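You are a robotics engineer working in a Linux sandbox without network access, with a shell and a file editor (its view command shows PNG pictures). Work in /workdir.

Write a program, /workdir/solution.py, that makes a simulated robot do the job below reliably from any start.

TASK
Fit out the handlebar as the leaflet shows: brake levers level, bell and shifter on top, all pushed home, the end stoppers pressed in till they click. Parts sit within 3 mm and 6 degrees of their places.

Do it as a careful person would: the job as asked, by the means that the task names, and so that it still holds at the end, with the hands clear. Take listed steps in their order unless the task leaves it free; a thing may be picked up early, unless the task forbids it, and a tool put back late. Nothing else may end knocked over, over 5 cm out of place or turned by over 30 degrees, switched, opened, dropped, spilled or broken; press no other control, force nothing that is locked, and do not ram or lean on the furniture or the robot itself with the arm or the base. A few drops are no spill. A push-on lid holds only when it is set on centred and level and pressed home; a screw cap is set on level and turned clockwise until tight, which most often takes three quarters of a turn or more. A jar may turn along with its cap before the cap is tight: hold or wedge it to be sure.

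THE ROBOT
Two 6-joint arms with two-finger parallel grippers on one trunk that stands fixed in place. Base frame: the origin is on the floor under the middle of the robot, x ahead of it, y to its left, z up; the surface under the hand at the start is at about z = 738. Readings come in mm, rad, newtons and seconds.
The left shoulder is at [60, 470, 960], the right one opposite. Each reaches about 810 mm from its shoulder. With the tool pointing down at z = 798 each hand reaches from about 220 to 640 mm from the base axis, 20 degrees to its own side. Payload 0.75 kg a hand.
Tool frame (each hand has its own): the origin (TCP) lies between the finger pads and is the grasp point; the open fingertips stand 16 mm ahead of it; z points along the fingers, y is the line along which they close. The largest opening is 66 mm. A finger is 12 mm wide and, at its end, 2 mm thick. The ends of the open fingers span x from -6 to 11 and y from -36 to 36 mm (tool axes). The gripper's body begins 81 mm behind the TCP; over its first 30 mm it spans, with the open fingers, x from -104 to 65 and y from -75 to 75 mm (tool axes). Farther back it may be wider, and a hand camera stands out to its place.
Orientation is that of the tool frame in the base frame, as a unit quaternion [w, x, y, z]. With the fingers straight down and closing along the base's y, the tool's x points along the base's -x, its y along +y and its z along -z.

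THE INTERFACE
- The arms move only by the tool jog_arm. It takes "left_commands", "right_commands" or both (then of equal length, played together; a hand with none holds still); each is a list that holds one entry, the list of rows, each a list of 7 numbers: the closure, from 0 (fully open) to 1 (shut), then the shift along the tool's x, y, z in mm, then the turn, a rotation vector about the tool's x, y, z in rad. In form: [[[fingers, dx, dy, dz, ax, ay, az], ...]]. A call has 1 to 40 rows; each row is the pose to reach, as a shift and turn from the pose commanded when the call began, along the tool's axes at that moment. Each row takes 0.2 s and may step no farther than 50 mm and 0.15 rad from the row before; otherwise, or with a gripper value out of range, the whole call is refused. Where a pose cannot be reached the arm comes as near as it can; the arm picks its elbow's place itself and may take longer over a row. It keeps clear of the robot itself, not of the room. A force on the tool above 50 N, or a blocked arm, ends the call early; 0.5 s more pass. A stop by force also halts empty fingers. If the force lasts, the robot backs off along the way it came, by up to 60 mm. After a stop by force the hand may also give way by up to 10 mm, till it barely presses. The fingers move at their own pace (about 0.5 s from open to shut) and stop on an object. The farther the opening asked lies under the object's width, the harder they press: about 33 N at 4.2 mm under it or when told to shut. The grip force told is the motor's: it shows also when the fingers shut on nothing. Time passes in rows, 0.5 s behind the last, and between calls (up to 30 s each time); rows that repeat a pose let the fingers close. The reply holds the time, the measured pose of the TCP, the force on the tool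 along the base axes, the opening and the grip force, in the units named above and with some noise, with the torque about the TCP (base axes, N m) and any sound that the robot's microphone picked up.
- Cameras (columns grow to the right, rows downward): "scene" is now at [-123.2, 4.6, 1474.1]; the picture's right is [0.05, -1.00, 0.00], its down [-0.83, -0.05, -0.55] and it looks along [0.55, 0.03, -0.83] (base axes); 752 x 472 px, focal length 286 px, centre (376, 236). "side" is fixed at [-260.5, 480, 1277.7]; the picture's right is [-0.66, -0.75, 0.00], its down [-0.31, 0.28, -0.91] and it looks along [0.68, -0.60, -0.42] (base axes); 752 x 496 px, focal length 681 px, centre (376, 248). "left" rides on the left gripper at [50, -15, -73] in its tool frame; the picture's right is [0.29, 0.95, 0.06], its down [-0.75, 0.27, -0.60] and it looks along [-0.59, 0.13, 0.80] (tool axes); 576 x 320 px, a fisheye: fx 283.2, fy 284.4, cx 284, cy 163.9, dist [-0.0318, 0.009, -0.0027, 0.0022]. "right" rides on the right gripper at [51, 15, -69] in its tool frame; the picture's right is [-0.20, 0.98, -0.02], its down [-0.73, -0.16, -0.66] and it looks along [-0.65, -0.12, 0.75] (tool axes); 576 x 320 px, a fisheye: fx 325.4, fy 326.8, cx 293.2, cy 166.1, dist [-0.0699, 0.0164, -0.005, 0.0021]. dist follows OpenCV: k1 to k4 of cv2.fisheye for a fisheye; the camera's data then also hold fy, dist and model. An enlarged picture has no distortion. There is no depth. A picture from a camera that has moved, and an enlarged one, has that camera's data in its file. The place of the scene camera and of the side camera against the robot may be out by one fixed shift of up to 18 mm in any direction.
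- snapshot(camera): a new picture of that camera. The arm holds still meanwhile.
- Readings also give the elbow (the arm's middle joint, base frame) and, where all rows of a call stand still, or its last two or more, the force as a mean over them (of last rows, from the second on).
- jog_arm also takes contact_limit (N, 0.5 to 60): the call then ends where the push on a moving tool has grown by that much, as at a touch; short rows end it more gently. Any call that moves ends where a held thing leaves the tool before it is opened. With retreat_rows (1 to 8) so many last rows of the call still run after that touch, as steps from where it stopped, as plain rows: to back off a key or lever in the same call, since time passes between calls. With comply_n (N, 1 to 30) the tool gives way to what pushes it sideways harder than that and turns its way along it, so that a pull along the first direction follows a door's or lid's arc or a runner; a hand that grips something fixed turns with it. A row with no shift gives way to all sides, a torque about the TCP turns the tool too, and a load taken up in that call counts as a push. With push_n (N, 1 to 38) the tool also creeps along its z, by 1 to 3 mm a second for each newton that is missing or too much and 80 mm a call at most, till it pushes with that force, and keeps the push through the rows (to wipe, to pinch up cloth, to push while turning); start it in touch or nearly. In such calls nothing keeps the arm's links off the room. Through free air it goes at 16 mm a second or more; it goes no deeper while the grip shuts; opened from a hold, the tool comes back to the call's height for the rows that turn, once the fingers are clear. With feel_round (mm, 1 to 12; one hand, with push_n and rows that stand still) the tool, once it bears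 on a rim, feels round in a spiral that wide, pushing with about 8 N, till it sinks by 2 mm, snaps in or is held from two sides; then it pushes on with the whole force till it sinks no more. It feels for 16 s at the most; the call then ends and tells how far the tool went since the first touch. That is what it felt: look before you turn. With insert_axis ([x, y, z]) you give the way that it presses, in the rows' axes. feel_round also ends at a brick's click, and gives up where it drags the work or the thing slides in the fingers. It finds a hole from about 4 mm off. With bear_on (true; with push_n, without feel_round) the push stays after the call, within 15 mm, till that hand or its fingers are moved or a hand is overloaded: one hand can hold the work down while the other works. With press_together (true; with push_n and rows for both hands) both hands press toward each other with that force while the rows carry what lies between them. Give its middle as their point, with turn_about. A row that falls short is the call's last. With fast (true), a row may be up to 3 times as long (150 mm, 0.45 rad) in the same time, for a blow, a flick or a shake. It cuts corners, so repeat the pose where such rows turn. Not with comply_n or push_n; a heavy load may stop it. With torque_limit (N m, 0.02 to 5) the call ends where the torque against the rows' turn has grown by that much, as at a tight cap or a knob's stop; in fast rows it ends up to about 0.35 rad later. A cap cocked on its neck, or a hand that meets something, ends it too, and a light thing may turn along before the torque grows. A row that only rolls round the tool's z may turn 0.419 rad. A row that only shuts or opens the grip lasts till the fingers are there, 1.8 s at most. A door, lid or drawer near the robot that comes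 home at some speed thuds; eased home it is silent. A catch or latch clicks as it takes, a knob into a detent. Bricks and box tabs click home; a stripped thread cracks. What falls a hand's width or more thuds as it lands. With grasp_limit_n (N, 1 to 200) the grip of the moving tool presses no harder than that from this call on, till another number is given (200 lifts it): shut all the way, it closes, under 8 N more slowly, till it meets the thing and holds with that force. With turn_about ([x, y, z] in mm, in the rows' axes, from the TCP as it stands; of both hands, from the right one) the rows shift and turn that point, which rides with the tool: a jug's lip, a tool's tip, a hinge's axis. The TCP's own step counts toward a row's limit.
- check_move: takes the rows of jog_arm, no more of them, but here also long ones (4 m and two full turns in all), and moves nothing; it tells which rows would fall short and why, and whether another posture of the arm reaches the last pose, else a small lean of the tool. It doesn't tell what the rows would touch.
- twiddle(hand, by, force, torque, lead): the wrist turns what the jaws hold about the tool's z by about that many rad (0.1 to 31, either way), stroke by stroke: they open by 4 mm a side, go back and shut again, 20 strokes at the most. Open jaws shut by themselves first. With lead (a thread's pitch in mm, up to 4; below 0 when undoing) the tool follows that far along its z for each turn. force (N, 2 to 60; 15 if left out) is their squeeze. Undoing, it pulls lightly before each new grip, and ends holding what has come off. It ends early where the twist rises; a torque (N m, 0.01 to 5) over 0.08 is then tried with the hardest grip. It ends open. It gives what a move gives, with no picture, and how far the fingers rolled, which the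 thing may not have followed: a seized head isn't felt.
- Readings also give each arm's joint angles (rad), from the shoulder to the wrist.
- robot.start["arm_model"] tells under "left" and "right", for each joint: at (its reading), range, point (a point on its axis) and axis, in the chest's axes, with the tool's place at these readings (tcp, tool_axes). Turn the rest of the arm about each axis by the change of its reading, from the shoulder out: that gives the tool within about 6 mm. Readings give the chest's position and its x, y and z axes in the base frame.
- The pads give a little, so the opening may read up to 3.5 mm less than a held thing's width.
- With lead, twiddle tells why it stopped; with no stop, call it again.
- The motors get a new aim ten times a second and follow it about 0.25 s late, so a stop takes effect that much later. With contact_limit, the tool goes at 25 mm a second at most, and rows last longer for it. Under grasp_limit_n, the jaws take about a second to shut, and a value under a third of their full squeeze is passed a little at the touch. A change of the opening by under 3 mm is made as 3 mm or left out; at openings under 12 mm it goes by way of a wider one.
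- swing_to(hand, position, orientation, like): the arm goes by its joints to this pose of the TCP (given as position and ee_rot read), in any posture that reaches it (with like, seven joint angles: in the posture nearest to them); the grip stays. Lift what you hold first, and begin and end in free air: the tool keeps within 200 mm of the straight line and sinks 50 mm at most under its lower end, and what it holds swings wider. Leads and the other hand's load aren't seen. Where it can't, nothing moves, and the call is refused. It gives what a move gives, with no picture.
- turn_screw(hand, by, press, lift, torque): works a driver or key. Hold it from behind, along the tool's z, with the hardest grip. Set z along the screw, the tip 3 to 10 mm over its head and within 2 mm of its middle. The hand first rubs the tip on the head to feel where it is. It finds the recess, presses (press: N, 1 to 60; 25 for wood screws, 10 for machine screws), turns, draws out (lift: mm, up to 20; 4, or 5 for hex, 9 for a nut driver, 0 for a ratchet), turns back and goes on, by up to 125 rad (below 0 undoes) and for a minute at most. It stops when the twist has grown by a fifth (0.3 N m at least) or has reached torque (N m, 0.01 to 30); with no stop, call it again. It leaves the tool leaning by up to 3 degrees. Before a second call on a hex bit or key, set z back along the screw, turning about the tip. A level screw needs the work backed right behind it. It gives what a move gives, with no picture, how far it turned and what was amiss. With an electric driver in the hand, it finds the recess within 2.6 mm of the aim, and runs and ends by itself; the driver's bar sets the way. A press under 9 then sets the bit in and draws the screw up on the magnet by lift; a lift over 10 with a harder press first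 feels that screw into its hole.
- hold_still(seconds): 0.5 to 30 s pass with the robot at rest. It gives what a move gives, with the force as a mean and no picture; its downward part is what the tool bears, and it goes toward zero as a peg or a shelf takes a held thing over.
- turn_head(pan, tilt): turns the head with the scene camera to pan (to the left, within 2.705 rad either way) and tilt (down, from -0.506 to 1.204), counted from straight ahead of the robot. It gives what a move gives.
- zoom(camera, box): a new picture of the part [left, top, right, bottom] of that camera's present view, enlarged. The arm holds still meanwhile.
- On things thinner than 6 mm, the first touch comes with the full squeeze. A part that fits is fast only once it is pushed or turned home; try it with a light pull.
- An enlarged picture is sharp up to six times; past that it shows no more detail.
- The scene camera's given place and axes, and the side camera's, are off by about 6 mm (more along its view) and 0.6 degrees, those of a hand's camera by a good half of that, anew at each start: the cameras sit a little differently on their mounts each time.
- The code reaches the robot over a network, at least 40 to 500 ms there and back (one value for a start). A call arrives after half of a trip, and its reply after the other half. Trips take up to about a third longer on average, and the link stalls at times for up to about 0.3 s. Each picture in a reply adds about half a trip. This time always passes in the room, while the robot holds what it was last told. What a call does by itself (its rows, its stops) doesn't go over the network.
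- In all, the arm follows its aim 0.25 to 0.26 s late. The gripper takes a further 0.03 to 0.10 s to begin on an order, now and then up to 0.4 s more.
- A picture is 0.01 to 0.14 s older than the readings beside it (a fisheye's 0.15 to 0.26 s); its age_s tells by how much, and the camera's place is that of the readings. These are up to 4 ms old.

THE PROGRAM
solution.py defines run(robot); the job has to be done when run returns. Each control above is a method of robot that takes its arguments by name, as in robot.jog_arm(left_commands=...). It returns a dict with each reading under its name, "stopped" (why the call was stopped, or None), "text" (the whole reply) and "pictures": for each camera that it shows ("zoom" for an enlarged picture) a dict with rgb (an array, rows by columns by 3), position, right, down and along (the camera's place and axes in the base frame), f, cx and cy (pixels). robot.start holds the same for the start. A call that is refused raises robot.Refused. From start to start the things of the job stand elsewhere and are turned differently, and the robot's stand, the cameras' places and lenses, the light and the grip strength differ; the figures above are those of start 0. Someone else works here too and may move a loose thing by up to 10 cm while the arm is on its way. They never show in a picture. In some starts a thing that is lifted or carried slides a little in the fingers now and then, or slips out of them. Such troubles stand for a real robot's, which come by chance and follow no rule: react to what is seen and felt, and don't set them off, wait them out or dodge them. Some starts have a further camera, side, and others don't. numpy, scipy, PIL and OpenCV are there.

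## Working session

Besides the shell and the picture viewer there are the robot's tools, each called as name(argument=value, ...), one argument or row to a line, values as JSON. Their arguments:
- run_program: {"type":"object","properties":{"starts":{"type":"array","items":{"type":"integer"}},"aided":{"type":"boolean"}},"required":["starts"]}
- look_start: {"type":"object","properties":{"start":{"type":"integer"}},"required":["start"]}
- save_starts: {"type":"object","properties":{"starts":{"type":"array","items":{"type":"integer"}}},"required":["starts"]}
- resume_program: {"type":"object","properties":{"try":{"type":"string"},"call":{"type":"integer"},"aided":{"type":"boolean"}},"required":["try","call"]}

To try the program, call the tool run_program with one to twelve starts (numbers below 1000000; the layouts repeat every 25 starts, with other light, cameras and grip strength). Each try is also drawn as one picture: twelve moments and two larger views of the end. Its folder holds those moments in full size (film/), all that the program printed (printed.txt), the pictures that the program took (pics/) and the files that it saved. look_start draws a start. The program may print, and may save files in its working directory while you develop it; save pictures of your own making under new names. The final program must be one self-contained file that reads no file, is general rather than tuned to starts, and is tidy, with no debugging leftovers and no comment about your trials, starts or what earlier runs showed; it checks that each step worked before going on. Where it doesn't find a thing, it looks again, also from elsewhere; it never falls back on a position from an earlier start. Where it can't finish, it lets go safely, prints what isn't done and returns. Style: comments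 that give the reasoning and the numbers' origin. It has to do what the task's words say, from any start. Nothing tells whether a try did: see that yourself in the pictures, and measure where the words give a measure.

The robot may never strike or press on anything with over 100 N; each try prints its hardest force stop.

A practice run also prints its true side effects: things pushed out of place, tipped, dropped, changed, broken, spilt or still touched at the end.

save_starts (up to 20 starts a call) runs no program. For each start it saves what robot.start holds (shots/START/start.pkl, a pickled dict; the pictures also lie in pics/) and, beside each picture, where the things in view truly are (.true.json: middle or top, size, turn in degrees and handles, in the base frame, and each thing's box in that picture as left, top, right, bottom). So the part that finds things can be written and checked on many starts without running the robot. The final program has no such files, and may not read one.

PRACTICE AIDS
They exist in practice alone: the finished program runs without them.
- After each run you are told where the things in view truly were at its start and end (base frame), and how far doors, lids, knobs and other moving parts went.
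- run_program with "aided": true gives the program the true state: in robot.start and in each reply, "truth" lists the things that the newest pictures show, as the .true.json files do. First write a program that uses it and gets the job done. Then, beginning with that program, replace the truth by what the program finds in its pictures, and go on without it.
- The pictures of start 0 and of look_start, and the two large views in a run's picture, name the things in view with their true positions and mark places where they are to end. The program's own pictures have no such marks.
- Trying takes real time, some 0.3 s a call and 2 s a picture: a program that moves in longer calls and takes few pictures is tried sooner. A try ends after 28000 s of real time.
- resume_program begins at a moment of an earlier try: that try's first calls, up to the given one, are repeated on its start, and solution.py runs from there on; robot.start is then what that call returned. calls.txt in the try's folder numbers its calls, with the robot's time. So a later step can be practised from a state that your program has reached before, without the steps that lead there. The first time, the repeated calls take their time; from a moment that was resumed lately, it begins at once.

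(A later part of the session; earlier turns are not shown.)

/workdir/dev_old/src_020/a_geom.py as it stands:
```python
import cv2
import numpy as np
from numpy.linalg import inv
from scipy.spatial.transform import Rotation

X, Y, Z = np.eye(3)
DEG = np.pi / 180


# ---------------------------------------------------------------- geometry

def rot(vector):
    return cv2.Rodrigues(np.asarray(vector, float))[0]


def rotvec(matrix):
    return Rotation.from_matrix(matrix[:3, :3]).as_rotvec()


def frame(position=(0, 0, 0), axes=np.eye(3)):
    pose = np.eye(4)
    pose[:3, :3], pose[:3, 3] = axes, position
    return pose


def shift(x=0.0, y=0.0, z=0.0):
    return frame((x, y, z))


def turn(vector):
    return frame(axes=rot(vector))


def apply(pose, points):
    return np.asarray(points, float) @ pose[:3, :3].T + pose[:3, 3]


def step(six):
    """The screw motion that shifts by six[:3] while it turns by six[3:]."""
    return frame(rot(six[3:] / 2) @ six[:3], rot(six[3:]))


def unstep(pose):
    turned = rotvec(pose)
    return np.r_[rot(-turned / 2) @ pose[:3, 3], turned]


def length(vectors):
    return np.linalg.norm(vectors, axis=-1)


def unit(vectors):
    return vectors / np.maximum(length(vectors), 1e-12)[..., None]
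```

```bash
cd /workdir && ls -la . src dev && wc -l src/*.py && cat src/a_geom.py src/b_mesh.py
```

```text
.:
total 124
drwxr-xr-x 11 agent agent  4096 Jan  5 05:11 .
drwxr-xr-x 22 root  root   4096 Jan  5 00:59 ..
drwxr-xr-x  2 agent agent  4096 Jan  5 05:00 __pycache__
drwxr-xr-x  2 agent agent  4096 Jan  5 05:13 dev
drwxr-xr-x  3 agent agent  4096 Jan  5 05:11 dev_old
-rw-r--r--  1 agent agent   945 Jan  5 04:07 jl.py
-rwxr-xr-x  1 agent agent   116 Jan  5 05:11 mk.sh
-rw-r--r--  1 agent agent   639 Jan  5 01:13 mont.py
-rw-r--r--  1 agent agent  1413 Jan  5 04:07 ov.py
drwxr-xr-x  2 agent agent  4096 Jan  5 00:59 pics
drwxr-xr-x 43 agent agent  4096 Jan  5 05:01 runs
drwxr-xr-x 27 agent agent  4096 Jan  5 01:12 shots
-rw-r--r--  1 agent agent 53299 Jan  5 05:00 solution.py
drwxr-xr-x  2 agent agent  4096 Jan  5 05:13 src
drwxr-xr-x  3 agent agent  4096 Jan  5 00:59 start0
-rwxr-xr-x  1 agent agent   102 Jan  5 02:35 t.sh
-rwxr-xr-x  1 agent agent   281 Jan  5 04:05 tr.sh
drwxr-xr-x  2 agent agent  4096 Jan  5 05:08 v

dev:
total 144
drwxr-xr-x  2 agent agent 4096 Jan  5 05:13 .
drwxr-xr-x 11 agent agent 4096 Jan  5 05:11 ..
-rw-r--r--  1 agent agent 2948 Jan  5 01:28 D.json
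-rw-r--r--  1 agent agent 1756 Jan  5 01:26 all.py
-rw-r--r--  1 agent agent  947 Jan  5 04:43 b1.py
-rw-r--r--  1 agent agent 1063 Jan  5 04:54 b2.py
-rw-r--r--  1 agent agent  703 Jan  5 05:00 b3.py
-rw-r--r--  1 agent agent 2590 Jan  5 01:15 base.py
-rw-r--r--  1 agent agent  859 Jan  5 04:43 bench.py
-rw-r--r--  1 agent agent  512 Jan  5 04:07 big.py
-rw-r--r--  1 agent agent 2907 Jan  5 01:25 bundle.py
-rw-r--r--  1 agent agent  949 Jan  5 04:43 col.py
-rw-r--r--  1 agent agent   88 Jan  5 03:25 cp.txt
-rw-r--r--  1 agent agent 1485 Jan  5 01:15 e1.py
-rw-r--r--  1 agent agent 2064 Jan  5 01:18 e2.py
-rw-r--r--  1 agent agent 2444 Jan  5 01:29 e3.py
-rw-r--r--  1 agent agent 1068 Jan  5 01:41 e4.py
-rw-r--r--  1 agent agent 4800 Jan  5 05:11 harness.py
-rw-r--r--  1 agent agent  935 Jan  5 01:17 kin.py
-rw-r--r--  1 agent agent 1005 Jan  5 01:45 lib.py
-rw-r--r--  1 agent agent  807 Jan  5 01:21 load.py
-rw-r--r--  1 agent agent 4267 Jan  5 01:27 models.py
-rw-r--r--  1 agent agent  443 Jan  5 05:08 ortho.py
-rw-r--r--  1 agent agent  870 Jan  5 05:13 p1.py
-rw-r--r--  1 agent agent  906 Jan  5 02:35 reach.py
-rw-r--r--  1 agent agent 1294 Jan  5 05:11 s1.py
-rw-r--r--  1 agent agent  707 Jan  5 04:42 stat.py
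-rw-r--r--  1 agent agent  471 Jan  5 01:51 t1.py
-rw-r--r--  1 agent agent 1011 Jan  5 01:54 t2.py
-rw-r--r--  1 agent agent 1490 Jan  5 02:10 t3.py
-rw-r--r--  1 agent agent 1653 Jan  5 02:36 t4.py
-rw-r--r--  1 agent agent  298 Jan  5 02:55 t5.py
-rw-r--r--  1 agent agent  411 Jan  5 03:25 t6.py
-rw-r--r--  1 agent agent 1193 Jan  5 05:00 t7.py

src:
total 88
drwxr-xr-x  2 agent agent  4096 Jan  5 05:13 .
drwxr-xr-x 11 agent agent  4096 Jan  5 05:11 ..
-rw-r--r--  1 agent agent  1240 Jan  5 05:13 a_geom.py
-rw-r--r--  1 agent agent  6114 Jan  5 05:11 b_mesh.py
-rw-r--r--  1 agent agent  4233 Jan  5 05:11 c_kit.py
-rw-r--r--  1 agent agent 10637 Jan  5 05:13 d_fit.py
-rw-r--r--  1 agent agent 15033 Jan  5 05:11 e_arm.py
-rw-r--r--  1 agent agent  7060 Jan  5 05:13 f_part.py
-rw-r--r--  1 agent agent 23946 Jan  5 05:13 g_job.py
   59 src/a_geom.py
  115 src/b_mesh.py
   89 src/c_kit.py
  195 src/d_fit.py
  304 src/e_arm.py
  141 src/f_part.py
  499 src/g_job.py
 1402 total
import re
from contextlib import suppress
from itertools import product

import cv2
import numpy as np
from numpy.linalg import inv
from scipy.spatial import cKDTree
from scipy.spatial.transform import Rotation

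X, Y, Z = np.eye(3)
DEG = np.pi / 180


# ---------------------------------------------------------------- geometry

def rot(vector):
    return cv2.Rodrigues(np.asarray(vector, float))[0]


def rotvec(matrix):
    return Rotation.from_matrix(matrix[:3, :3]).as_rotvec()


def frame(position=(0, 0, 0), axes=np.eye(3)):
    pose = np.eye(4)
    pose[:3, :3], pose[:3, 3] = axes, position
    return pose


def shift(x=0.0, y=0.0, z=0.0):
    return frame((x, y, z))


def turn(vector):
    return frame(axes=rot(vector))


def apply(pose, points):
    return np.asarray(points, float) @ pose[:3, :3].T + pose[:3, 3]


def step(six):
    """The screw motion that shifts by six[:3] while it turns by six[3:]."""
    return frame(rot(six[3:] / 2) @ six[:3], rot(six[3:]))


def unstep(pose):
    turned = rotvec(pose)
    return np.r_[rot(-turned / 2) @ pose[:3, 3], turned]


def length(vectors):
    return np.linalg.norm(vectors, axis=-1)


def unit(vectors):
    return vectors / np.maximum(length(vectors), 1e-12)[..., None]


# ------------------------------------------------------------------ shapes
# A skin is a grid of points, rings by corners, closed round each ring.

def lathe(centre, axis, profile, corners=40):
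    """Skin of a turned body; the profile runs (place along the axis, radius) up its outside."""
    axis = unit(np.asarray(axis, float))
    across = unit(np.cross(axis, X if abs(axis[0]) < 0.9 else Z))
    angle = np.arange(corners) * 2 * np.pi / corners
    spokes = np.outer(np.cos(angle), across) + np.outer(np.sin(angle), np.cross(axis, across))
    return np.array([centre + along * axis + radius * spokes for along, radius in profile])


def rod(centre, axis, start, end, radius, corners=24):
    return lathe(centre, axis, [(start, 0), (start, radius), (end, radius), (end, 0)], corners)


def block(low, high, rounding):
    """Skin of a box with rounded edges: a ball whose eight octants are drawn apart."""
    low, high = np.add(low, rounding), np.subtract(high, rounding)
    quarter = np.linspace(0, np.pi / 2, 5)
    posts = [(high[0], high[1]), (low[0], high[1]), (low[0], low[1]), (high[0], low[1])]
    rings = [[(x + rounding * np.cos(up) * np.cos(a + k * np.pi / 2),
               y + rounding * np.cos(up) * np.sin(a + k * np.pi / 2), z + rounding * np.sin(up))
              for k, (x, y) in enumerate(posts) for a in quarter]
             for z, ups in ((low[2], quarter - np.pi / 2), (high[2], quarter)) for up in ups]
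    return capped(rings)


def capped(rings):
    rings = np.asarray(rings, float)
    ends = np.broadcast_to(rings[[0, -1]].mean(1, keepdims=True), (2,) + rings.shape[1:])
    return np.concatenate([ends[:1], rings, ends[1:]])


def blade(path, half_width, half_height):
    """Skin of an oval rod bent along a path in the x-y plane."""
    path = np.c_[path, np.zeros(len(path))]
    runs = unit(np.diff(path, axis=0))
    ways = unit(np.r_[runs[:1], runs] + np.r_[runs, runs[-1:]])
    angle = np.arange(20) * np.pi / 10
    return capped([point + np.outer(np.cos(angle), half_width * np.cross(Z, way))
                   + np.outer(np.sin(angle), half_height * Z) for point, way in zip(path, ways)])


def mirrored(skins):
    return [skin[:, ::-1] * [1, -1, 1] for skin in skins]


def strewn(quads):
    """Points all over these faces, one to 5 square mm."""
    area = np.cumsum(length(np.cross(quads[:, 2] - quads[:, 0], quads[:, 3] - quads[:, 1])) / 2)
    a, b, c, d = quads[np.searchsorted(area, np.arange(0, area[-1], 5))].transpose(1, 0, 2)
    u, v = np.random.default_rng(0).random((2, len(a), 1))
    return (1 - v) * (a + u * (b - a)) + v * (d + u * (c - d))


class Shape:
    """Skins joined into one rigid thing, with what is needed to draw its outline from anywhere."""

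    def __init__(self, skins):
        points, quads, edges, sides, owner = [], [], [], [], []
        for number, skin in enumerate(skins):
            rings, corners = skin.shape[:2]
            at = sum(map(len, points)) + np.arange(rings * corners).reshape(rings, corners)
            face = sum(map(len, quads)) + np.arange((rings - 1) * corners).reshape(-1, corners)
            onward = np.roll(at, -1, 1)
            points.append(skin.reshape(-1, 3))
            quads.append(np.stack([at[:-1], onward[:-1], onward[1:], at[1:]], -1).reshape(-1, 4))
            for ends, faces in (((at[1:-1], onward[1:-1]), (face[:-1], face[1:])),
                                ((at[:-1], at[1:]), (np.roll(face, 1, 1), face))):
                edges.append(np.stack(ends, -1).reshape(-1, 2))
                sides.append(np.stack(faces, -1).reshape(-1, 2))
                owner.append(np.full(len(edges[-1]), number))
        self.points, self.quads = np.concatenate(points), np.concatenate(quads)
        self.middle = (self.points.min(0) + self.points.max(0)) / 2
        self.radius = length(self.points - self.middle).max()
        corner = self.points[self.quads]
        self.normals = unit(np.cross(corner[:, 2] - corner[:, 0], corner[:, 3] - corner[:, 1]))
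        self.levels = np.sum(self.normals * corner.mean(1), 1)
        self.cloud = strewn(corner)
        edges, sides = np.concatenate(edges), np.concatenate(sides)
        real = (length(self.normals[sides]).min(1) > 0.5) & (
            length(np.diff(self.points[edges], axis=1)[:, 0]) > 1e-3)
        self.edges, self.sides, self.owner = edges[real], sides[real], np.concatenate(owner)[real]
        # A fold of over 35 degrees shows as a step in the shading.
        self.sharp = np.prod(self.normals[self.sides], axis=1).sum(1) < np.cos(35 * DEG)

    def facing(self, pose):
        """Which faces are turned to the camera; pose is the shape's in the camera's frame."""
        return self.normals @ inv(pose)[:3, 3] > self.levels + 1e-9

    def hides(self, pose, points, slack):
        """Which of these points (camera frame) lie more than slack behind the shape."""
        hidden = np.zeros(len(points), bool)
        near = np.flatnonzero(length(np.cross(unit(points), apply(pose, self.middle))) < 1.1 * self.radius)
        if not len(near):
            return hidden
        points, front = points[near], self.facing(pose)
        corner = apply(pose, self.points)[self.quads[front]]
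        normal = self.normals[front] @ pose[:3, :3].T
        ahead = corner[..., 2].min(1) > 1
        flat = corner[..., :2] / np.maximum(corner[..., 2:], 1)
        low = np.where(ahead[:, None], flat.min(1), -np.inf).astype(np.float32)
        high = np.where(ahead[:, None], flat.max(1), np.inf).astype(np.float32)
        u, v = (points[:, :2] / points[:, 2:]).astype(np.float32).T[..., None]
        ray, face = np.nonzero((u > low[:, 0]) & (u < high[:, 0]) & (v > low[:, 1]) & (v < high[:, 1]))
        walls = np.cross(corner, np.roll(corner, -1, 1))
        inside = (np.einsum('nkj,nj->nk', walls[face], points[ray]) <= 1e-9).all(1)
        ray, face = ray[inside], face[inside]
        reach = np.sum(normal * corner.mean(1), 1)[face] / np.minimum(
            np.sum(normal[face] * unit(points[ray]), 1), -1e-9)
        hidden[near[ray[reach < length(points[ray]) - slack]]] = True
        return hidden
```

```bash
cd /workdir && cat src/c_kit.py
```

```text
# The kit, measured in pictures. It comes a few percent larger or smaller as a whole, so it is
# given in its own millimetres, in which the board is 310 by 620. The kit's frame lies in the
# middle of the board's top, x away from the robot, y to the left. A part's frame lies in the
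# middle of its ring (the stopper's under its head), turned as it sits on the bar's left half.

ORIGIN = np.zeros(3)
BAR = np.array([95.3, 0, 125.8])
BAR_END, BAR_SHOULDER, BAR_RADIUS = 238.4, 85.1, 11.1


def ring(width):
    half = [(0, 11.42), (1 - width / 2, 11.42), (-width / 2, 12.4), (-width / 2, 15.45)]
    return lathe(ORIGIN, Y, half + [(-along, radius) for along, radius in half[::-1]])


def stand_skins():
    tube = [(22, 15.9), (44, 15.9), (BAR_SHOULDER, 13.25), (BAR_SHOULDER, BAR_RADIUS), (150, BAR_RADIUS),
            (200, BAR_RADIUS), (BAR_END - 1.35, BAR_RADIUS), (BAR_END, 10.3), (BAR_END, 9.25), (150, 9.25)]
    post = [(14.4, 22), (29.7, 22), (29.7, 14.3), (105.8, 14.3), (105.8, 19.4), (145, 19.4), (145, 16),
            (149.2, 16), (149.2, 0)]
    return [block((10, -119.7, 0), (140, 119.7, 14.4), 1.5), lathe(40.1 * X, Z, post),
            block((52, -14, 111.8), (83, 14, 139.8), 3), rod(BAR, Y, -22, 22, 20.5, 40),
            lathe(BAR, Y, tube), lathe(BAR, -Y, tube)]


def cradle_skins():
    """The blocks on the board in which the parts lie ready."""
    rails = [(-120, 10, 181, 269, 15), (-120, 10, 112, 127, 15), (-120, 10, 50, 57, 15), (-120, 6, 35, 46, 20),
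             (-40, 10, 160, 177, 15)]
    left = [block((x + offset, y0, 0), (x + offset + 4, y1, top), 0.2)
            for x, gap, y0, y1, top in rails for offset in (-gap - 4, gap)]
    left += [block((-59, 58, 0), (-30, 82, 5), 0.2), block((13, 231, 0), (28, 249, 20), 0.2)]
    return left + mirrored(left)


def ground(points):
    """The height of the board, or beside it of the table, under each point."""
    return np.where((abs(points[..., :2]) < (155, 310)).all(-1), 0, -12.4)


def lever_skins():
    return [ring(17.9), block((13.5, -8.5, -7.8), (49.5, 8.5, 7.8), 2),
            block((30.5, 5.6, -7.7), (53.6, 21.7, 7.7), 3),
            lathe(41 * X, Y, [(-30, 0), (-30, 5), (-21, 5), (-21, 3), (-8.5, 3)], 20),
            blade([(44, 18.6), (60.2, 33.9), (60, 86.5), (68.8, 104.6)], 2.5, 6)]


def footed_ring():
    return [ring(15.8), block((-11, -8.4, -22), (11, 8.4, -13.5), 1)]


def bell_skins():
    dome = [(20.9, 0), (20.9, 22.45), (27.6, 22.45), (35.6, 19.3), (41.3, 10.8), (44.1, 3), (44.1, 0)]
    return footed_ring() + [lathe(ORIGIN, Z, dome), block((-31, -4, 17), (-8, 4, 20.5), 1)]


def shifter_skins():
    dial = [(19.1, 0), (19.1, 17), (32.4, 17), (33.45, 16.55), (33.9, 15.5), (33.9, 0)]
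    return footed_ring() + [lathe(ORIGIN, Z, dial), block((-39.9, -5.9, 23.3), (-12, 5.9, 30.8), 2.5)]


def grip_skins():
    half = [(0, 11.6), (-54.1, 11.6), (-54.1, 15.2), (-51.9, 15.6), (-17, 15.6)]
    return [lathe(ORIGIN, Y, half + [(-along, radius) for along, radius in half[::-1]])]


def stopper_skins():
    barbs = [(crest + along, radius) for crest in (-15, -10, -5) for along, radius in ((0, 8.8), (2.5, 8.45))]
    head = [(0, 8.45), (0, 15.5), (7.05, 15.5), (9.6, 9.3), (9.7, 0)]
    return [lathe(ORIGIN, Y, [(-18, 0), (-18, 7.35)] + barbs + head)]


def finger_skins(sections):
    """One shut finger in true mm and tool axes, from sections (z, x from, x to, y from, y to)."""
    return [capped([[(x1, y1, z), (x0, y1, z), (x0, y0, z), (x1, y0, z)] for z, x0, x1, y0, y1 in sections])]


BOARD = block((-155, -310, -0.6), (155, 310, 0), 0.25)
CRADLES = Shape(cradle_skins())
FINGER_TIP = [(-26, -17.8, 14.9, 3.95, 20), (16, -3.2, 7, 0, 0.1)]
FINGER_ROOT = [(-81, -24, 20, 8, 28), (-56, -29, 26, 6.5, 27), (-44, -25, 28, 5.4, 26), (-35, -21.5, 26, 4.6, 25),
               (-30, -19.7, 17.5, 4.1, 23)]
FINGERS = {1: Shape(finger_skins(FINGER_ROOT + FINGER_TIP)),
           -1: Shape(mirrored(finger_skins(FINGER_ROOT + FINGER_TIP)))}
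# The room that the whole hand takes, in the same terms: body, camera, fingers.
HAND = np.array([(-76, -110, 85, -99, 60), (-75, -30, 80, -99, 30), (-53, -30, 80, -99, 30), (-52, -29, 27, 6, 26),
                 (-26, -17, 14, 4, 20), (14.5, -2.5, 6.3, 0, 0)])
```

```bash
cd /workdir && cat src/d_fit.py
```

```text
# ------------------------------------------------------- fitting to pictures

GOOD_FIT, FAIR_FIT, POOR_FIT = 0.66, 0.5, 0.38


class View:
    """An enlarged, and so undistorted, picture with its colour gradients."""

    def __init__(self, picture, scale=1.0):
        self.picture = picture
        self.rgb = cv2.resize(picture['rgb'], None, fx=scale, fy=scale, interpolation=cv2.INTER_AREA)
        self.f = scale * picture['f']
        self.centre = scale * np.array([picture['cx'], picture['cy']]) - 0.5
        self.size = np.array(self.rgb.shape[1::-1])
        # The root evens out the contrast of edges in dark and in bright parts.
        tone = cv2.GaussianBlur(16 * np.sqrt(self.rgb.astype(np.float32) + 8), (0, 0), 0.9)
        self.slopes = [cv2.Sobel(tone, cv2.CV_32F, 1 - k, k, scale=1 / 8) for k in (0, 1)]

    def project(self, points):
        return self.centre + self.f * points[..., :2] / np.maximum(points[..., 2:], 1e-3)

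    def shows(self, pixels, margin=3):
        return ((pixels > margin) & (pixels < self.size - 1 - margin)).all(-1)

    def contrast(self, pixels, normals):
        """Strength of an edge that runs square to each normal, at its row of pixels."""
        nu, nv = normals.T.astype(np.float32)[..., None, None]
        tangents = normals[:, None, ::-1] * [-1, 1]
        du, dv = (sum(cv2.remap(slope, (pixels + k * tangents).astype(np.float32), None, cv2.INTER_LINEAR)
                      for k in (-1.5, 0, 1.5)) / 3 for slope in self.slopes)
        return np.maximum(length(du * nu + dv * nv) - 1.5 * length(dv * nu - du * nv), 0)


class Outline:
    """Evenly spaced points on those edges of a shape that a view should show."""

    def __init__(self, view, shape, pose, screens=(), spacing=5.0):
        self.view = view
        front = shape.facing(pose)[shape.sides]
        rim = front[:, 0] != front[:, 1]
        chosen = np.flatnonzero(rim | (shape.sharp & front[:, 0]))
        ends = apply(pose, shape.points)[shape.edges[chosen]]
        span = view.f * length(np.diff(unit(ends), axis=1)[:, 0]) / spacing
        total = np.cumsum(span)
        marks = np.arange(0.5, total[-1])
        index = np.searchsorted(total, marks)
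        share = 1 - (total[index] - marks) / span[index]
        edge = chosen[index]
        first, second = shape.points[shape.edges[edge]].transpose(1, 0, 2)
        points = first + share[:, None] * (second - first)
        seen = apply(pose, points)
        keep = np.flatnonzero((seen[:, 2] > 10) & view.shows(view.project(seen)))
        keep = keep[~shape.hides(pose, seen[keep], 0.4)]
        for screen, place in screens:
            keep = keep[~screen.hides(place, seen[keep], 0.4)]
        self.edge, self.share, self.points = edge[keep], share[keep], points[keep]
        self.rim, self.owner = rim[self.edge], shape.owner[self.edge]
        # The plane through the lens and an edge gives the edge's normal in the picture.
        plane = np.cross(seen[keep], (second - first)[keep] @ pose[:3, :3].T)
        outward = shape.normals[shape.sides[self.edge]].sum(1) @ pose[:3, :3].T
        self.normals = unit(plane[:, :2] * np.where(np.sum(plane * outward, 1) < 0, -1, 1)[:, None])
        self.pixels = view.project(seen[keep])
        self.weight = np.where(self.rim, 1.0, 0.5)

    def search(self, reach):
        """Notes, along each point's normal, the strongest few edges within reach pixels."""
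        steps = np.arange(-reach - 1, reach + 2.0)
        strength = self.view.contrast(self.pixels[:, None] + steps[:, None] * self.normals[:, None],
                                      self.normals)
        before, here, after = strength[:, :-2], strength[:, 1:-1], strength[:, 2:]
        peak = np.where((here > before) & (here >= after), here, 0)
        place = steps[1:-1] + 0.5 * (after - before) / np.maximum(2 * here - before - after, 1e-6)
        best = np.argsort(-peak, axis=1)[:, :4]
        peak = np.take_along_axis(peak, best, 1)
        self.offsets = np.where(peak > 0, np.take_along_axis(place, best, 1), 1e3)
        # Grain gives slopes of about 1; a real edge has several times that.
        self.belief = peak ** 2 / (peak ** 2 + 2.5 ** 2) * np.sqrt(peak / (peak[:, :1] + 1e-6))

    def match(self, pose, blur):
        """Each point's miss in pixels, and the trust in it."""
        moved = np.sum((self.view.project(apply(pose, self.points)) - self.pixels) * self.normals, 1)
        misses = self.offsets - moved[:, None]
        odds = self.belief * np.exp(-0.5 * np.minimum((misses / blur) ** 2, 60))
        return np.sum(odds * misses, 1) / (odds.sum(1) + 1e-12), odds.max(1)

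    def slopes(self, pose):
        """By how many pixels a step of the pose moves each point along its normal."""
        seen = apply(pose, self.points)
        pull = np.c_[self.normals, -np.sum(self.normals * seen[:, :2], 1) / seen[:, 2]]
        pull = (pull * (self.view.f / seen[:, 2:])) @ pose[:3, :3]
        return np.c_[pull, np.cross(self.points, pull)]


class Fit:
    """A fitted pose, its scatter, and the share and number of outline points that lie on edges."""

    def __init__(self, pose, scatter, score=0.0, count=0):
        self.pose, self.scatter, self.score, self.count = pose, scatter, score, count
        # By chance alone up to a third of the points lie on edges. Going by the count beyond that, and
        # not by the share, a fit gains nothing by hiding a faint part of the shape.
        self.merit = count * (1 - 0.33 / max(score, 0.01))


def scatter_of(mm, degrees):
    """Covariance of a pose that is unsure by so much along and about its three axes."""
    return np.diag(np.r_[np.ones(3) * mm, np.ones(3) * degrees * DEG] ** 2)


def fit(view, shape, prior, scatter, screens=(), start=None, blurs=(6, 3, 1.5, 1)):
    """Moves a shape (poses in the camera's frame) till its outline lies on the view's edges.

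    scatter tells how far it may be off the prior. Edges attract from blur pixels away, less at
    each stage; screens are other shapes, with their poses, that may hide some of it.
    """
    pose = prior if start is None else start
    stiffness = inv(scatter)
    for blur in blurs:
        outline = Outline(view, shape, pose, screens, 4 + blur)
        if len(outline.points) < 8:
            return Fit(prior, scatter)
        outline.search(int(2.5 * blur + 2))
        for _ in range(7):
            (miss, trust), slope = outline.match(pose, blur), outline.slopes(pose)
            # Neighbouring points err alike, so each counts for a quarter of a measurement.
            weighted = slope.T * (outline.weight * trust / (trust + 0.2) / (2 * blur) ** 2)
            information = weighted @ slope + stiffness
            pull = weighted @ miss + stiffness @ unstep(inv(pose) @ prior)
            pose = pose @ step(np.linalg.solve(information, pull))
    return Fit(pose, inv(information), np.average(trust, weights=outline.weight), outline.weight @ trust)


def best_fit(view, shape, prior, scatter, screens=()):
    """The best of several fits, the more the less sure the prior is: one may catch wrong edges."""
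    outline = Outline(view, shape, prior, screens, 10)
    if len(outline.points) < 8:
        return Fit(prior, scatter)
    slope = outline.slopes(prior)
    tries = int(min(2 + np.mean(np.sum(slope @ scatter * slope, 1)) / 15, 24))
    draws = np.random.default_rng(0).normal(size=(tries, 6)) @ np.linalg.cholesky(scatter).T
    best = fit(view, shape, prior, scatter, screens, prior, (4, 2))
    for draw in draws:
        best = max(best, fit(view, shape, prior, scatter, screens, prior @ step(draw), (10, 5, 2)), key=merit)
    # A round body fits at any angle, so the best fit is also tried turned.
    for draw in draws[:12]:
        best = max(best, fit(view, shape, prior, scatter, screens, best.pose @ turn(1.5 * draw[3:]), (6, 2)), key=merit)
    return fit(view, shape, prior, scatter, screens, best.pose, (2, 1.3, 1))


def merit(found):
    return found.merit


def sweep(view, camera, shape, poses, reach, most=4):
    """Shifts each pose over a level grid, reach mm each way, and gives the likeliest places."""
    found = []
    for pose in poses:
        seen = inv(camera) @ pose
        outline = Outline(view, shape, seen, (), 2.5)
        if len(outline.points) < 8:
            continue
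        some = slice(None, None, 1 + len(outline.points) // 200)
        steps = np.arange(-reach, reach, 1.5 * length(seen[:3, 3]) / view.f)
        shifts = np.stack(np.meshgrid(steps, steps, 0), -1).reshape(-1, 3)
        pixels = view.project(apply(seen, outline.points[some])[:, None] + shifts @ camera[:3, :3])
        strength = view.contrast(pixels, outline.normals[some])
        votes = np.average(strength / (strength + 4), 0, outline.weight[some])
        found.append(((votes.max() - 0.2) * np.sqrt(outline.weight.sum()), frame(shifts[votes.argmax()]) @ pose))
    return [pose for _, pose in sorted(found, key=lambda vote: -vote[0])[:most]]


def recognise(view, camera, shape, poses, reach, screens):
    """The best fit near any of these poses; the sweep is made where the shape is 45 pixels across."""
    seen = apply(inv(camera) @ poses[0], shape.middle)
    coarse = View(view.picture, min(1, 22 / min(shape.radius, 50) * length(seen) / view.f))
    guesses = [inv(camera) @ guess for guess in sweep(coarse, camera, shape, poses, reach, 50)]
    blur = 1.5 * view.f / coarse.f
    rough = [fit(view, shape, guess, scatter_of(6, 12), screens, None, (blur, blur / 2, 1.5)) for guess in guesses]
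    fine = [best_fit(view, shape, found.pose, scatter_of(3, 8), screens) for found in sorted(rough, key=merit)[-4:]]
    return max(fine, key=merit, default=Fit(np.eye(4), np.eye(6)))


def blots(view, camera, known):
    """Where, about 12 mm over the board, things stand out from their surroundings and are not known."""
    pixel = view.f / length(camera[:3, 3])
    odd = length(view.rgb - cv2.medianBlur(view.rgb, int(80 * pixel) | 1).astype(np.float32))
    explained = np.zeros(odd.shape, np.uint8)
    pixels = view.project(apply(inv(camera), known))
    columns, rows = pixels[view.shows(pixels)].round().astype(int).T
    explained[rows, columns] = 1
    odd *= 1 - cv2.dilate(explained, np.ones((int(9 * pixel),) * 2))
    odd = cv2.GaussianBlur(np.minimum(odd / np.percentile(view.rgb, 80), 1), (0, 0), 9 * pixel)
    rows, columns = np.nonzero((odd == cv2.dilate(odd, np.ones((int(50 * pixel),) * 2))) & (odd > 0.2))
    rays = np.c_[np.c_[columns, rows] - view.centre, np.full(len(rows), view.f)] @ camera[:3, :3].T
    return camera[:3, 3] + rays * (12 - camera[2, 3]) / np.minimum(rays[:, 2:], -1)
```

```bash
cd /workdir && cat src/e_arm.py
```

```text
# -------------------------------------------------------------------- arms

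JOINTS = [0, 1, 3, 4, 5, 6]             # the readings' third joint is a dummy
JOINT_AXES = (Z, Y, Y, Z, Y, Z)
FINGERTIPS = shift(1.9, 0, 16)          # the point between the fingers' ends, from the TCP
WIDEST = 66.0
# What stands between an arm's readings and the hand's true place in the kit. REST is whatever
# the others leave unexplained, about half a millimetre; it holds only near where it was seen.
ZEROS, SAG, MOUNT, KIT, SLID, REST, SIZE = (*(slice(k, k + 6) for k in range(0, 36, 6)), 36)
STATES = SIZE + 1
REST_SCATTER = scatter_of(0.5, 0.2)
STIFFNESS = np.array([155, 265, 227, 72, 80, 15]) * 1e3


class Trouble(Exception):
    """A step that did not work."""


def picture_pose(picture):
    axes = np.transpose([picture['right'], picture['down'], picture['along']])
    return frame(picture['position'], Rotation.from_matrix(axes).as_matrix())


def scaled(pose, factor):
    return frame(pose[:3, 3] * factor, pose[:3, :3])


def blend(first, second, share):
    turned = first[:3, :3] @ rot(share * rotvec(inv(first) @ second))
    return frame(first[:3, 3] + share * (second[:3, 3] - first[:3, 3]), turned)


class Arm:
    """One arm, steered by where its fingertips truly are in the kit's frame.

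    Two things are learnt as it works: from its camera, how the true pose differs from the
    readings; from the readings, how far each joint stays behind its command.
    """

    def __init__(self, robot, name, side):
        self.robot, self.name, self.side = robot, name, side
        start = robot.start
        model = start['arm_model'][name]
        points = np.array(model['point'] + [model['tcp']])[[1, 3, 5, 7]]
        self.shoulder = points[0] + start['chest position']
        self.links = length(np.diff(points, axis=0))
        self.clicks = 0
        self.read(start)
        self.aim, self.opening = self.q, WIDEST
        senses = np.sign(np.sum(self.chain(self.q)[1][3:].T * np.array(model['axis'])[JOINTS], 1))
        travel = np.array(model['range'])[JOINTS].T - np.array(model['at'])[JOINTS]
        self.low, self.high = np.sort(self.q + senses * travel, axis=0)
        self.lens = start['pictures'][name]
        self.bracket = inv(self.reading) @ picture_pose(self.lens)
        self.begin(np.eye(4))

    def begin(self, kit):
        """Forgets all it has learnt, and starts from a rough pose of the kit in the base frame."""
        self.kit = kit
        self.errors = np.zeros(STATES)
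        self.errors[SAG], self.errors[SIZE] = [0, 0, 0.003, 0.004, 0, 0], 0.96
        self.doubt = np.diag(np.r_[0.015, 0.015, 0.02, 0.05, 0.04, 0.06, 0, 0.0015, 0.002, 0.004, 0.006, 0,
                                   3.5, 3.5, 3.5, 0.007, 0.007, 0.007, 18, 18, 18, 0.004, 0.004, 0.015,
                                   np.zeros(6), np.sqrt(np.diag(REST_SCATTER)), 0.03] ** 2)
        # A joint comes to rest droop plus or minus play (rad) short of its command.
        self.lags = np.array([[0, -25, -6, 0, 0, 0], [3, 20, 5, 4, 4, 5.5]]).T / 1e3
        self.lag_doubt = np.array([np.diag([0.005, 0.25 * play]) ** 2 for play in self.lags[:, 1]])

    # Kinematics. Joint angles count from an arm that points straight up.

    def chain(self, q):
        """The TCP's pose in the base frame, and its Jacobian."""
        pose, places, axes = frame(self.shoulder), [], []
        upper, fore, hand = self.links
        for angle, axis, link in zip(q, JOINT_AXES, (0, upper, fore, 0, hand, 0)):
            places.append(pose[:3, 3])
            axes.append(pose[:3, :3] @ axis)
            pose = pose @ turn(angle * axis) @ shift(z=link)
        return pose, np.c_[np.cross(axes, pose[:3, 3] - places), axes].T

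    def angles(self, pose):
        """The joint angles for a pose of the TCP; beyond its reach the elbow is straight."""
        upper, fore, hand = self.links
        wrist = apply(pose, -hand * Z) - self.shoulder
        bend = np.arccos(np.clip((wrist @ wrist - upper ** 2 - fore ** 2) / (2 * upper * fore), -1, 1))
        lean = np.arccos(unit(wrist)[2]) - np.arctan2(fore * np.sin(bend), upper + fore * np.cos(bend))
        heading = np.arctan2(wrist[1], wrist[0])
        rest = rot(-(lean + bend) * Y) @ rot(-heading * Z) @ pose[:3, :3]
        return np.array([heading, lean, bend, np.arctan2(rest[1, 2], rest[0, 2]),
                         np.arccos(np.clip(rest[2, 2], -1, 1)), np.arctan2(rest[2, 1], -rest[2, 0])])

    def bending(self, q, errors):
        """True less read angles: wrong zeros, and sag by the lever of the hand's weight."""
        pose, jacobian = self.chain(q)
        levers = (jacobian[:3].T + np.cross(jacobian[3:].T, -130 * pose[:3, 2]))[:, 2] / -100
        return errors[ZEROS] + errors[SAG] * levers

    def place(self, on_tool, q, errors):
        tool = self.chain(q + self.bending(q, errors))[0] @ step(errors[REST])
        return step(errors[SLID]) @ scaled(inv(self.kit @ step(errors[KIT])) @ tool @ on_tool, 1 / errors[SIZE])

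    def board(self):
        return step(self.errors[SLID])

    def hand(self, q=None):
        return self.place(FINGERTIPS, self.q if q is None else q, self.errors)

    def camera(self, errors=None):
        errors = self.errors if errors is None else errors
        return self.place(self.bracket @ step(errors[MOUNT]), self.q, errors)

    def solve(self, hand):
        """The readings at which the hand truly has this pose."""
        tips = self.kit @ step(self.errors[KIT]) @ scaled(inv(self.board()) @ hand, self.errors[SIZE])
        q = self.angles(tips @ inv(step(self.errors[REST]) @ FINGERTIPS))
        return q - self.bending(q, self.errors)

    def ease(self, hand):
        """1 for a pose well clear of joint stops and of a straight elbow or wrist, 0 at any of them."""
        q = self.solve(hand)
        return min(1, q[2] / 0.9, q[4] / 0.5, min((q - self.low).min(), (self.high - q).min()) / 0.15)

    def hits(self, hand, points, width, opening):
        """Whether the hand meets the ground or any of these points, as it shuts from opening to width."""
        tool = scaled(hand, self.errors[SIZE]) @ inv(FINGERTIPS)
        corners = apply(tool, [(x, way * (y + opening / 2), z) for z, *xs, _, y in HAND for x in xs for way in (1, -1)])
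        if (corners[:, 2] < ground(corners)).any():
            return True
        x, y, z = apply(inv(tool), points * self.errors[SIZE]).T
        x0, x1, y0, y1 = (np.interp(z, HAND[:, 0], bounds) for bounds in HAND.T[1:])
        return ((z < HAND[-1, 0]) & (x > x0) & (x < x1) & (abs(y) > y0 + width / 2) & (abs(y) < y1 + opening / 2)).any()

    # Moving.

    def read(self, reply):
        w, *xyz = reply[self.name + '_ee_rot']
        self.reading = frame(reply[self.name + '_position'], Rotation.from_quat([*xyz, w]).as_matrix())
        self.q = self.angles(self.reading)
        self.width = reply[self.name + '_grip_width']
        self.reply = reply

    def ask(self, control, **arguments):
        reply = getattr(self.robot, control)(**arguments)
        self.clicks += len(re.findall(r'heard:.*(snap|click)', reply['text']))
        return reply

    def follow(self, reply):
        before = self.reading
        self.read(reply)
        moved = unstep(inv(before) @ self.reading)
        fading = np.ones(STATES)
        fading[REST] = kept = np.exp(-length(moved[:3]) / 150 - length(moved[3:]) / 0.6)
        self.errors *= fading
        self.doubt *= np.outer(fading, fading)
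        self.doubt[REST, REST] += (1 - kept ** 2) * REST_SCATTER

    def swing(self, pose):
        """Goes through free air to a pose of the TCP in the base frame, which also resets the command."""
        x, y, z, w = Rotation.from_matrix(pose[:3, :3]).as_quat().tolist()
        self.follow(self.ask('swing_to', hand=self.name, position=pose[:3, 3].tolist(), orientation=[w, x, y, z]))
        self.aim = self.angles(pose)

    def lag_terms(self, q, ways):
        """The shoulder's droop and friction grow with the reach; the other joints' stay."""
        load = np.ones(6)
        load[1] = length((self.chain(q)[0][:3, 3] - self.shoulder)[:2]) / 500
        return np.c_[load, load * np.clip(ways / 0.001, -1, 1)]

    def send(self, aims, **options):
        """Plays joint commands as rows."""
        fine = [self.aim]
        for aim in aims:
            last = fine[-1]
            hop = unstep(inv(self.chain(last)[0]) @ self.chain(aim)[0])
            count = 1 + int(max(length(hop[:3]) / 44, length(hop[3:]) / 0.13, abs(aim - last).max() / 0.2))
            fine += list(np.linspace(last, aim, count + 1)[1:])
        for first in range(1, len(fine), 40):
            batch = fine[first:first + 40]
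            moves = [inv(self.chain(self.aim)[0]) @ self.chain(aim)[0] for aim in batch]
            rows = [np.r_[1 - self.opening / WIDEST, move[:3, 3], rotvec(move)].tolist() for move in moves]
            self.follow(self.ask('jog_arm', **{self.name + '_commands': [rows]}, **options))
            self.aim = batch[-1]
            if self.reply['stopped']:
                # Till the next swing, the command is known only roughly.
                self.aim = self.q + self.lag(self.q, self.aim - self.q)
                raise Trouble(self.reply['stopped'])

    def lag(self, q, ways):
        return np.sum(self.lag_terms(q, ways) * self.lags, 1)

    def play(self, path, free=True):
        """Leads the joints through a list of postures, each command ahead by that joint's lag.

        In free air the miss at the end corrects the lags.
        """
        aims, last = [], self.q
        for q in path:
            terms, lag = self.lag_terms(q, q - last), self.lag(q, q - last)
            aims += [q + lag] if aims else [last + lag, q + lag]
            last = q
        self.send(aims + 2 * aims[-1:])
        if free or self.miss(self.hand(last)) < 3.5:
            for joint in np.flatnonzero(abs(terms[:, 1]) >= terms[:, 0]):
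                doubt = self.lag_doubt[joint] + np.diag([0.0012, 0.0002]) ** 2
                gain = doubt @ terms[joint] / (terms[joint] @ doubt @ terms[joint] + 0.0025 ** 2)
                self.lags[joint] += gain * np.clip(last[joint] - self.q[joint], -0.02, 0.02)
                self.lag_doubt[joint] = doubt - np.outer(gain, terms[joint] @ doubt)

    def bear(self, hand, force):
        """Presses with a force (N) at a pose, by winding the joints' springs up past their friction."""
        q = self.solve(hand)
        ways = self.solve(frame(unit(force)) @ hand) - q
        slopes = self.chain(q)[1][:3]
        aim = q + self.lag(q, ways) + slopes.T @ unit(slopes @ ways) * length(force) / STIFFNESS
        self.send([*np.linspace(self.aim, aim, 4)[1:], aim, aim])

    def line(self, start, goal, stride):
        hop = unstep(inv(start) @ goal)
        count = 1 + int(max(length(hop[:3]) / stride, length(hop[3:]) / 0.1))
        return [self.solve(blend(start, goal, (k + 1) / count)) for k in range(count)]

    def move(self, goal, stride=15, **how):
        self.play(self.line(self.hand(), goal, stride), **how)

    def travel(self, *goals):
        """Long moves: the fingertips go straight, and the wrist turns joint by joint, never flipping."""
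        path, start = [self.q], self.hand()
        for goal in goals:
            first, last = path[-1], self.solve(goal)
            count = 1 + int(max(length((goal - start)[:3, 3]) / 35, abs(last - first).max() / 0.1))
            for share in np.arange(1, count + 1) / count:
                turned = self.hand(first + share * (last - first))[:3, :3]
                path.append(self.solve(frame(blend(start, goal, share)[:3, 3], turned)))
            start = goal
        self.play(path[1:])

    def miss(self, goal):
        return length((self.hand() - goal)[:3, 3])

    def settle(self, goal, within=0.7, **how):
        for _ in range(4):
            if self.miss(goal) > within:
                self.move(goal, **how)

    def fingers(self, opening, **options):
        self.opening = opening
        self.send([self.aim] * 3, **options)

    # Seeing.

    def finger_screens(self):
        """The fingers and their poses in the camera's frame, shrunk or grown to the kit's measure."""
        tool = np.diag([1 / self.errors[SIZE]] * 3 + [1]) @ inv(self.bracket @ step(self.errors[MOUNT]))
        return [(finger, tool @ shift(y=way * self.width / 2)) for way, finger in FINGERS.items()]

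    def view(self, target, angle):
        """A picture that reaches angle (rad) to all sides of a point in the kit."""
        x, y, z = apply(inv(self.camera()), target)
        bent = self.lens['f'] * np.arctan2(np.hypot(x, y), z) / max(np.hypot(x, y), 1e-6)
        size = np.array(self.lens['rgb'].shape[1::-1])
        half = np.minimum(self.lens['f'] * angle, size / 2)
        middle = np.clip([self.lens['cx'] + bent * x, self.lens['cy'] + bent * y], half, size - half)
        box = np.r_[middle - half, middle + half].round().tolist()
        return View(self.ask('zoom', camera=self.name, box=box)['pictures']['zoom'])

    def learn(self, view, shape, expected, screens=(), slides=(0,)):
        """Fits a shape whose pose in the camera is expected(errors), and corrects the errors by it.

        slides are ever larger guesses (mm) at how far the stand has slid, tried till one fits well.
        """
        def slopes(errors):
            back = inv(expected(errors))
            return np.transpose([unstep(back @ expected(errors + nudge)) * 1e4 for nudge in np.eye(STATES) / 1e4])

        slope, floor, best = slopes(self.errors), scatter_of(0.05, 0.02), POOR_FIT
        for mm in slides:
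            widened = self.doubt.copy()
            widened[SLID, SLID] += scatter_of((mm, mm, 0), (0, 0, mm / 4))
            trial = best_fit(view, shape, expected(self.errors), slope @ widened @ slope.T + floor, screens)
            if trial.score > best:
                found, doubt, best = trial, widened, trial.score + 0.04
            if best > GOOD_FIT:
                break
        if best == POOR_FIT:
            return False
        change = np.zeros(STATES)
        for _ in range(3):
            gain = doubt @ slope.T @ inv(slope @ doubt @ slope.T + floor)
            change = gain @ (unstep(inv(expected(self.errors + change)) @ found.pose) + slope @ change)
            remains = np.eye(STATES) - gain @ slope
            slope = slopes(self.errors + change)
        self.errors += change
        self.doubt = remains @ doubt @ remains.T + gain @ (found.scatter + floor) @ gain.T
        return True

    def learn_place(self, view, shape, screens, slides=(0,)):
        return self.learn(view, shape, lambda errors: inv(self.camera(errors)), screens, slides)

    def learn_bracket(self, view):
        """The open fingers in the picture tell how the camera truly sits on the hand."""
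        tip = [skin[1:] + self.width / 2 * Y for skin in finger_skins(FINGER_TIP)]
        return self.learn(view, Shape(tip + mirrored(tip)), lambda errors: inv(self.bracket @ step(errors[MOUNT])))
```

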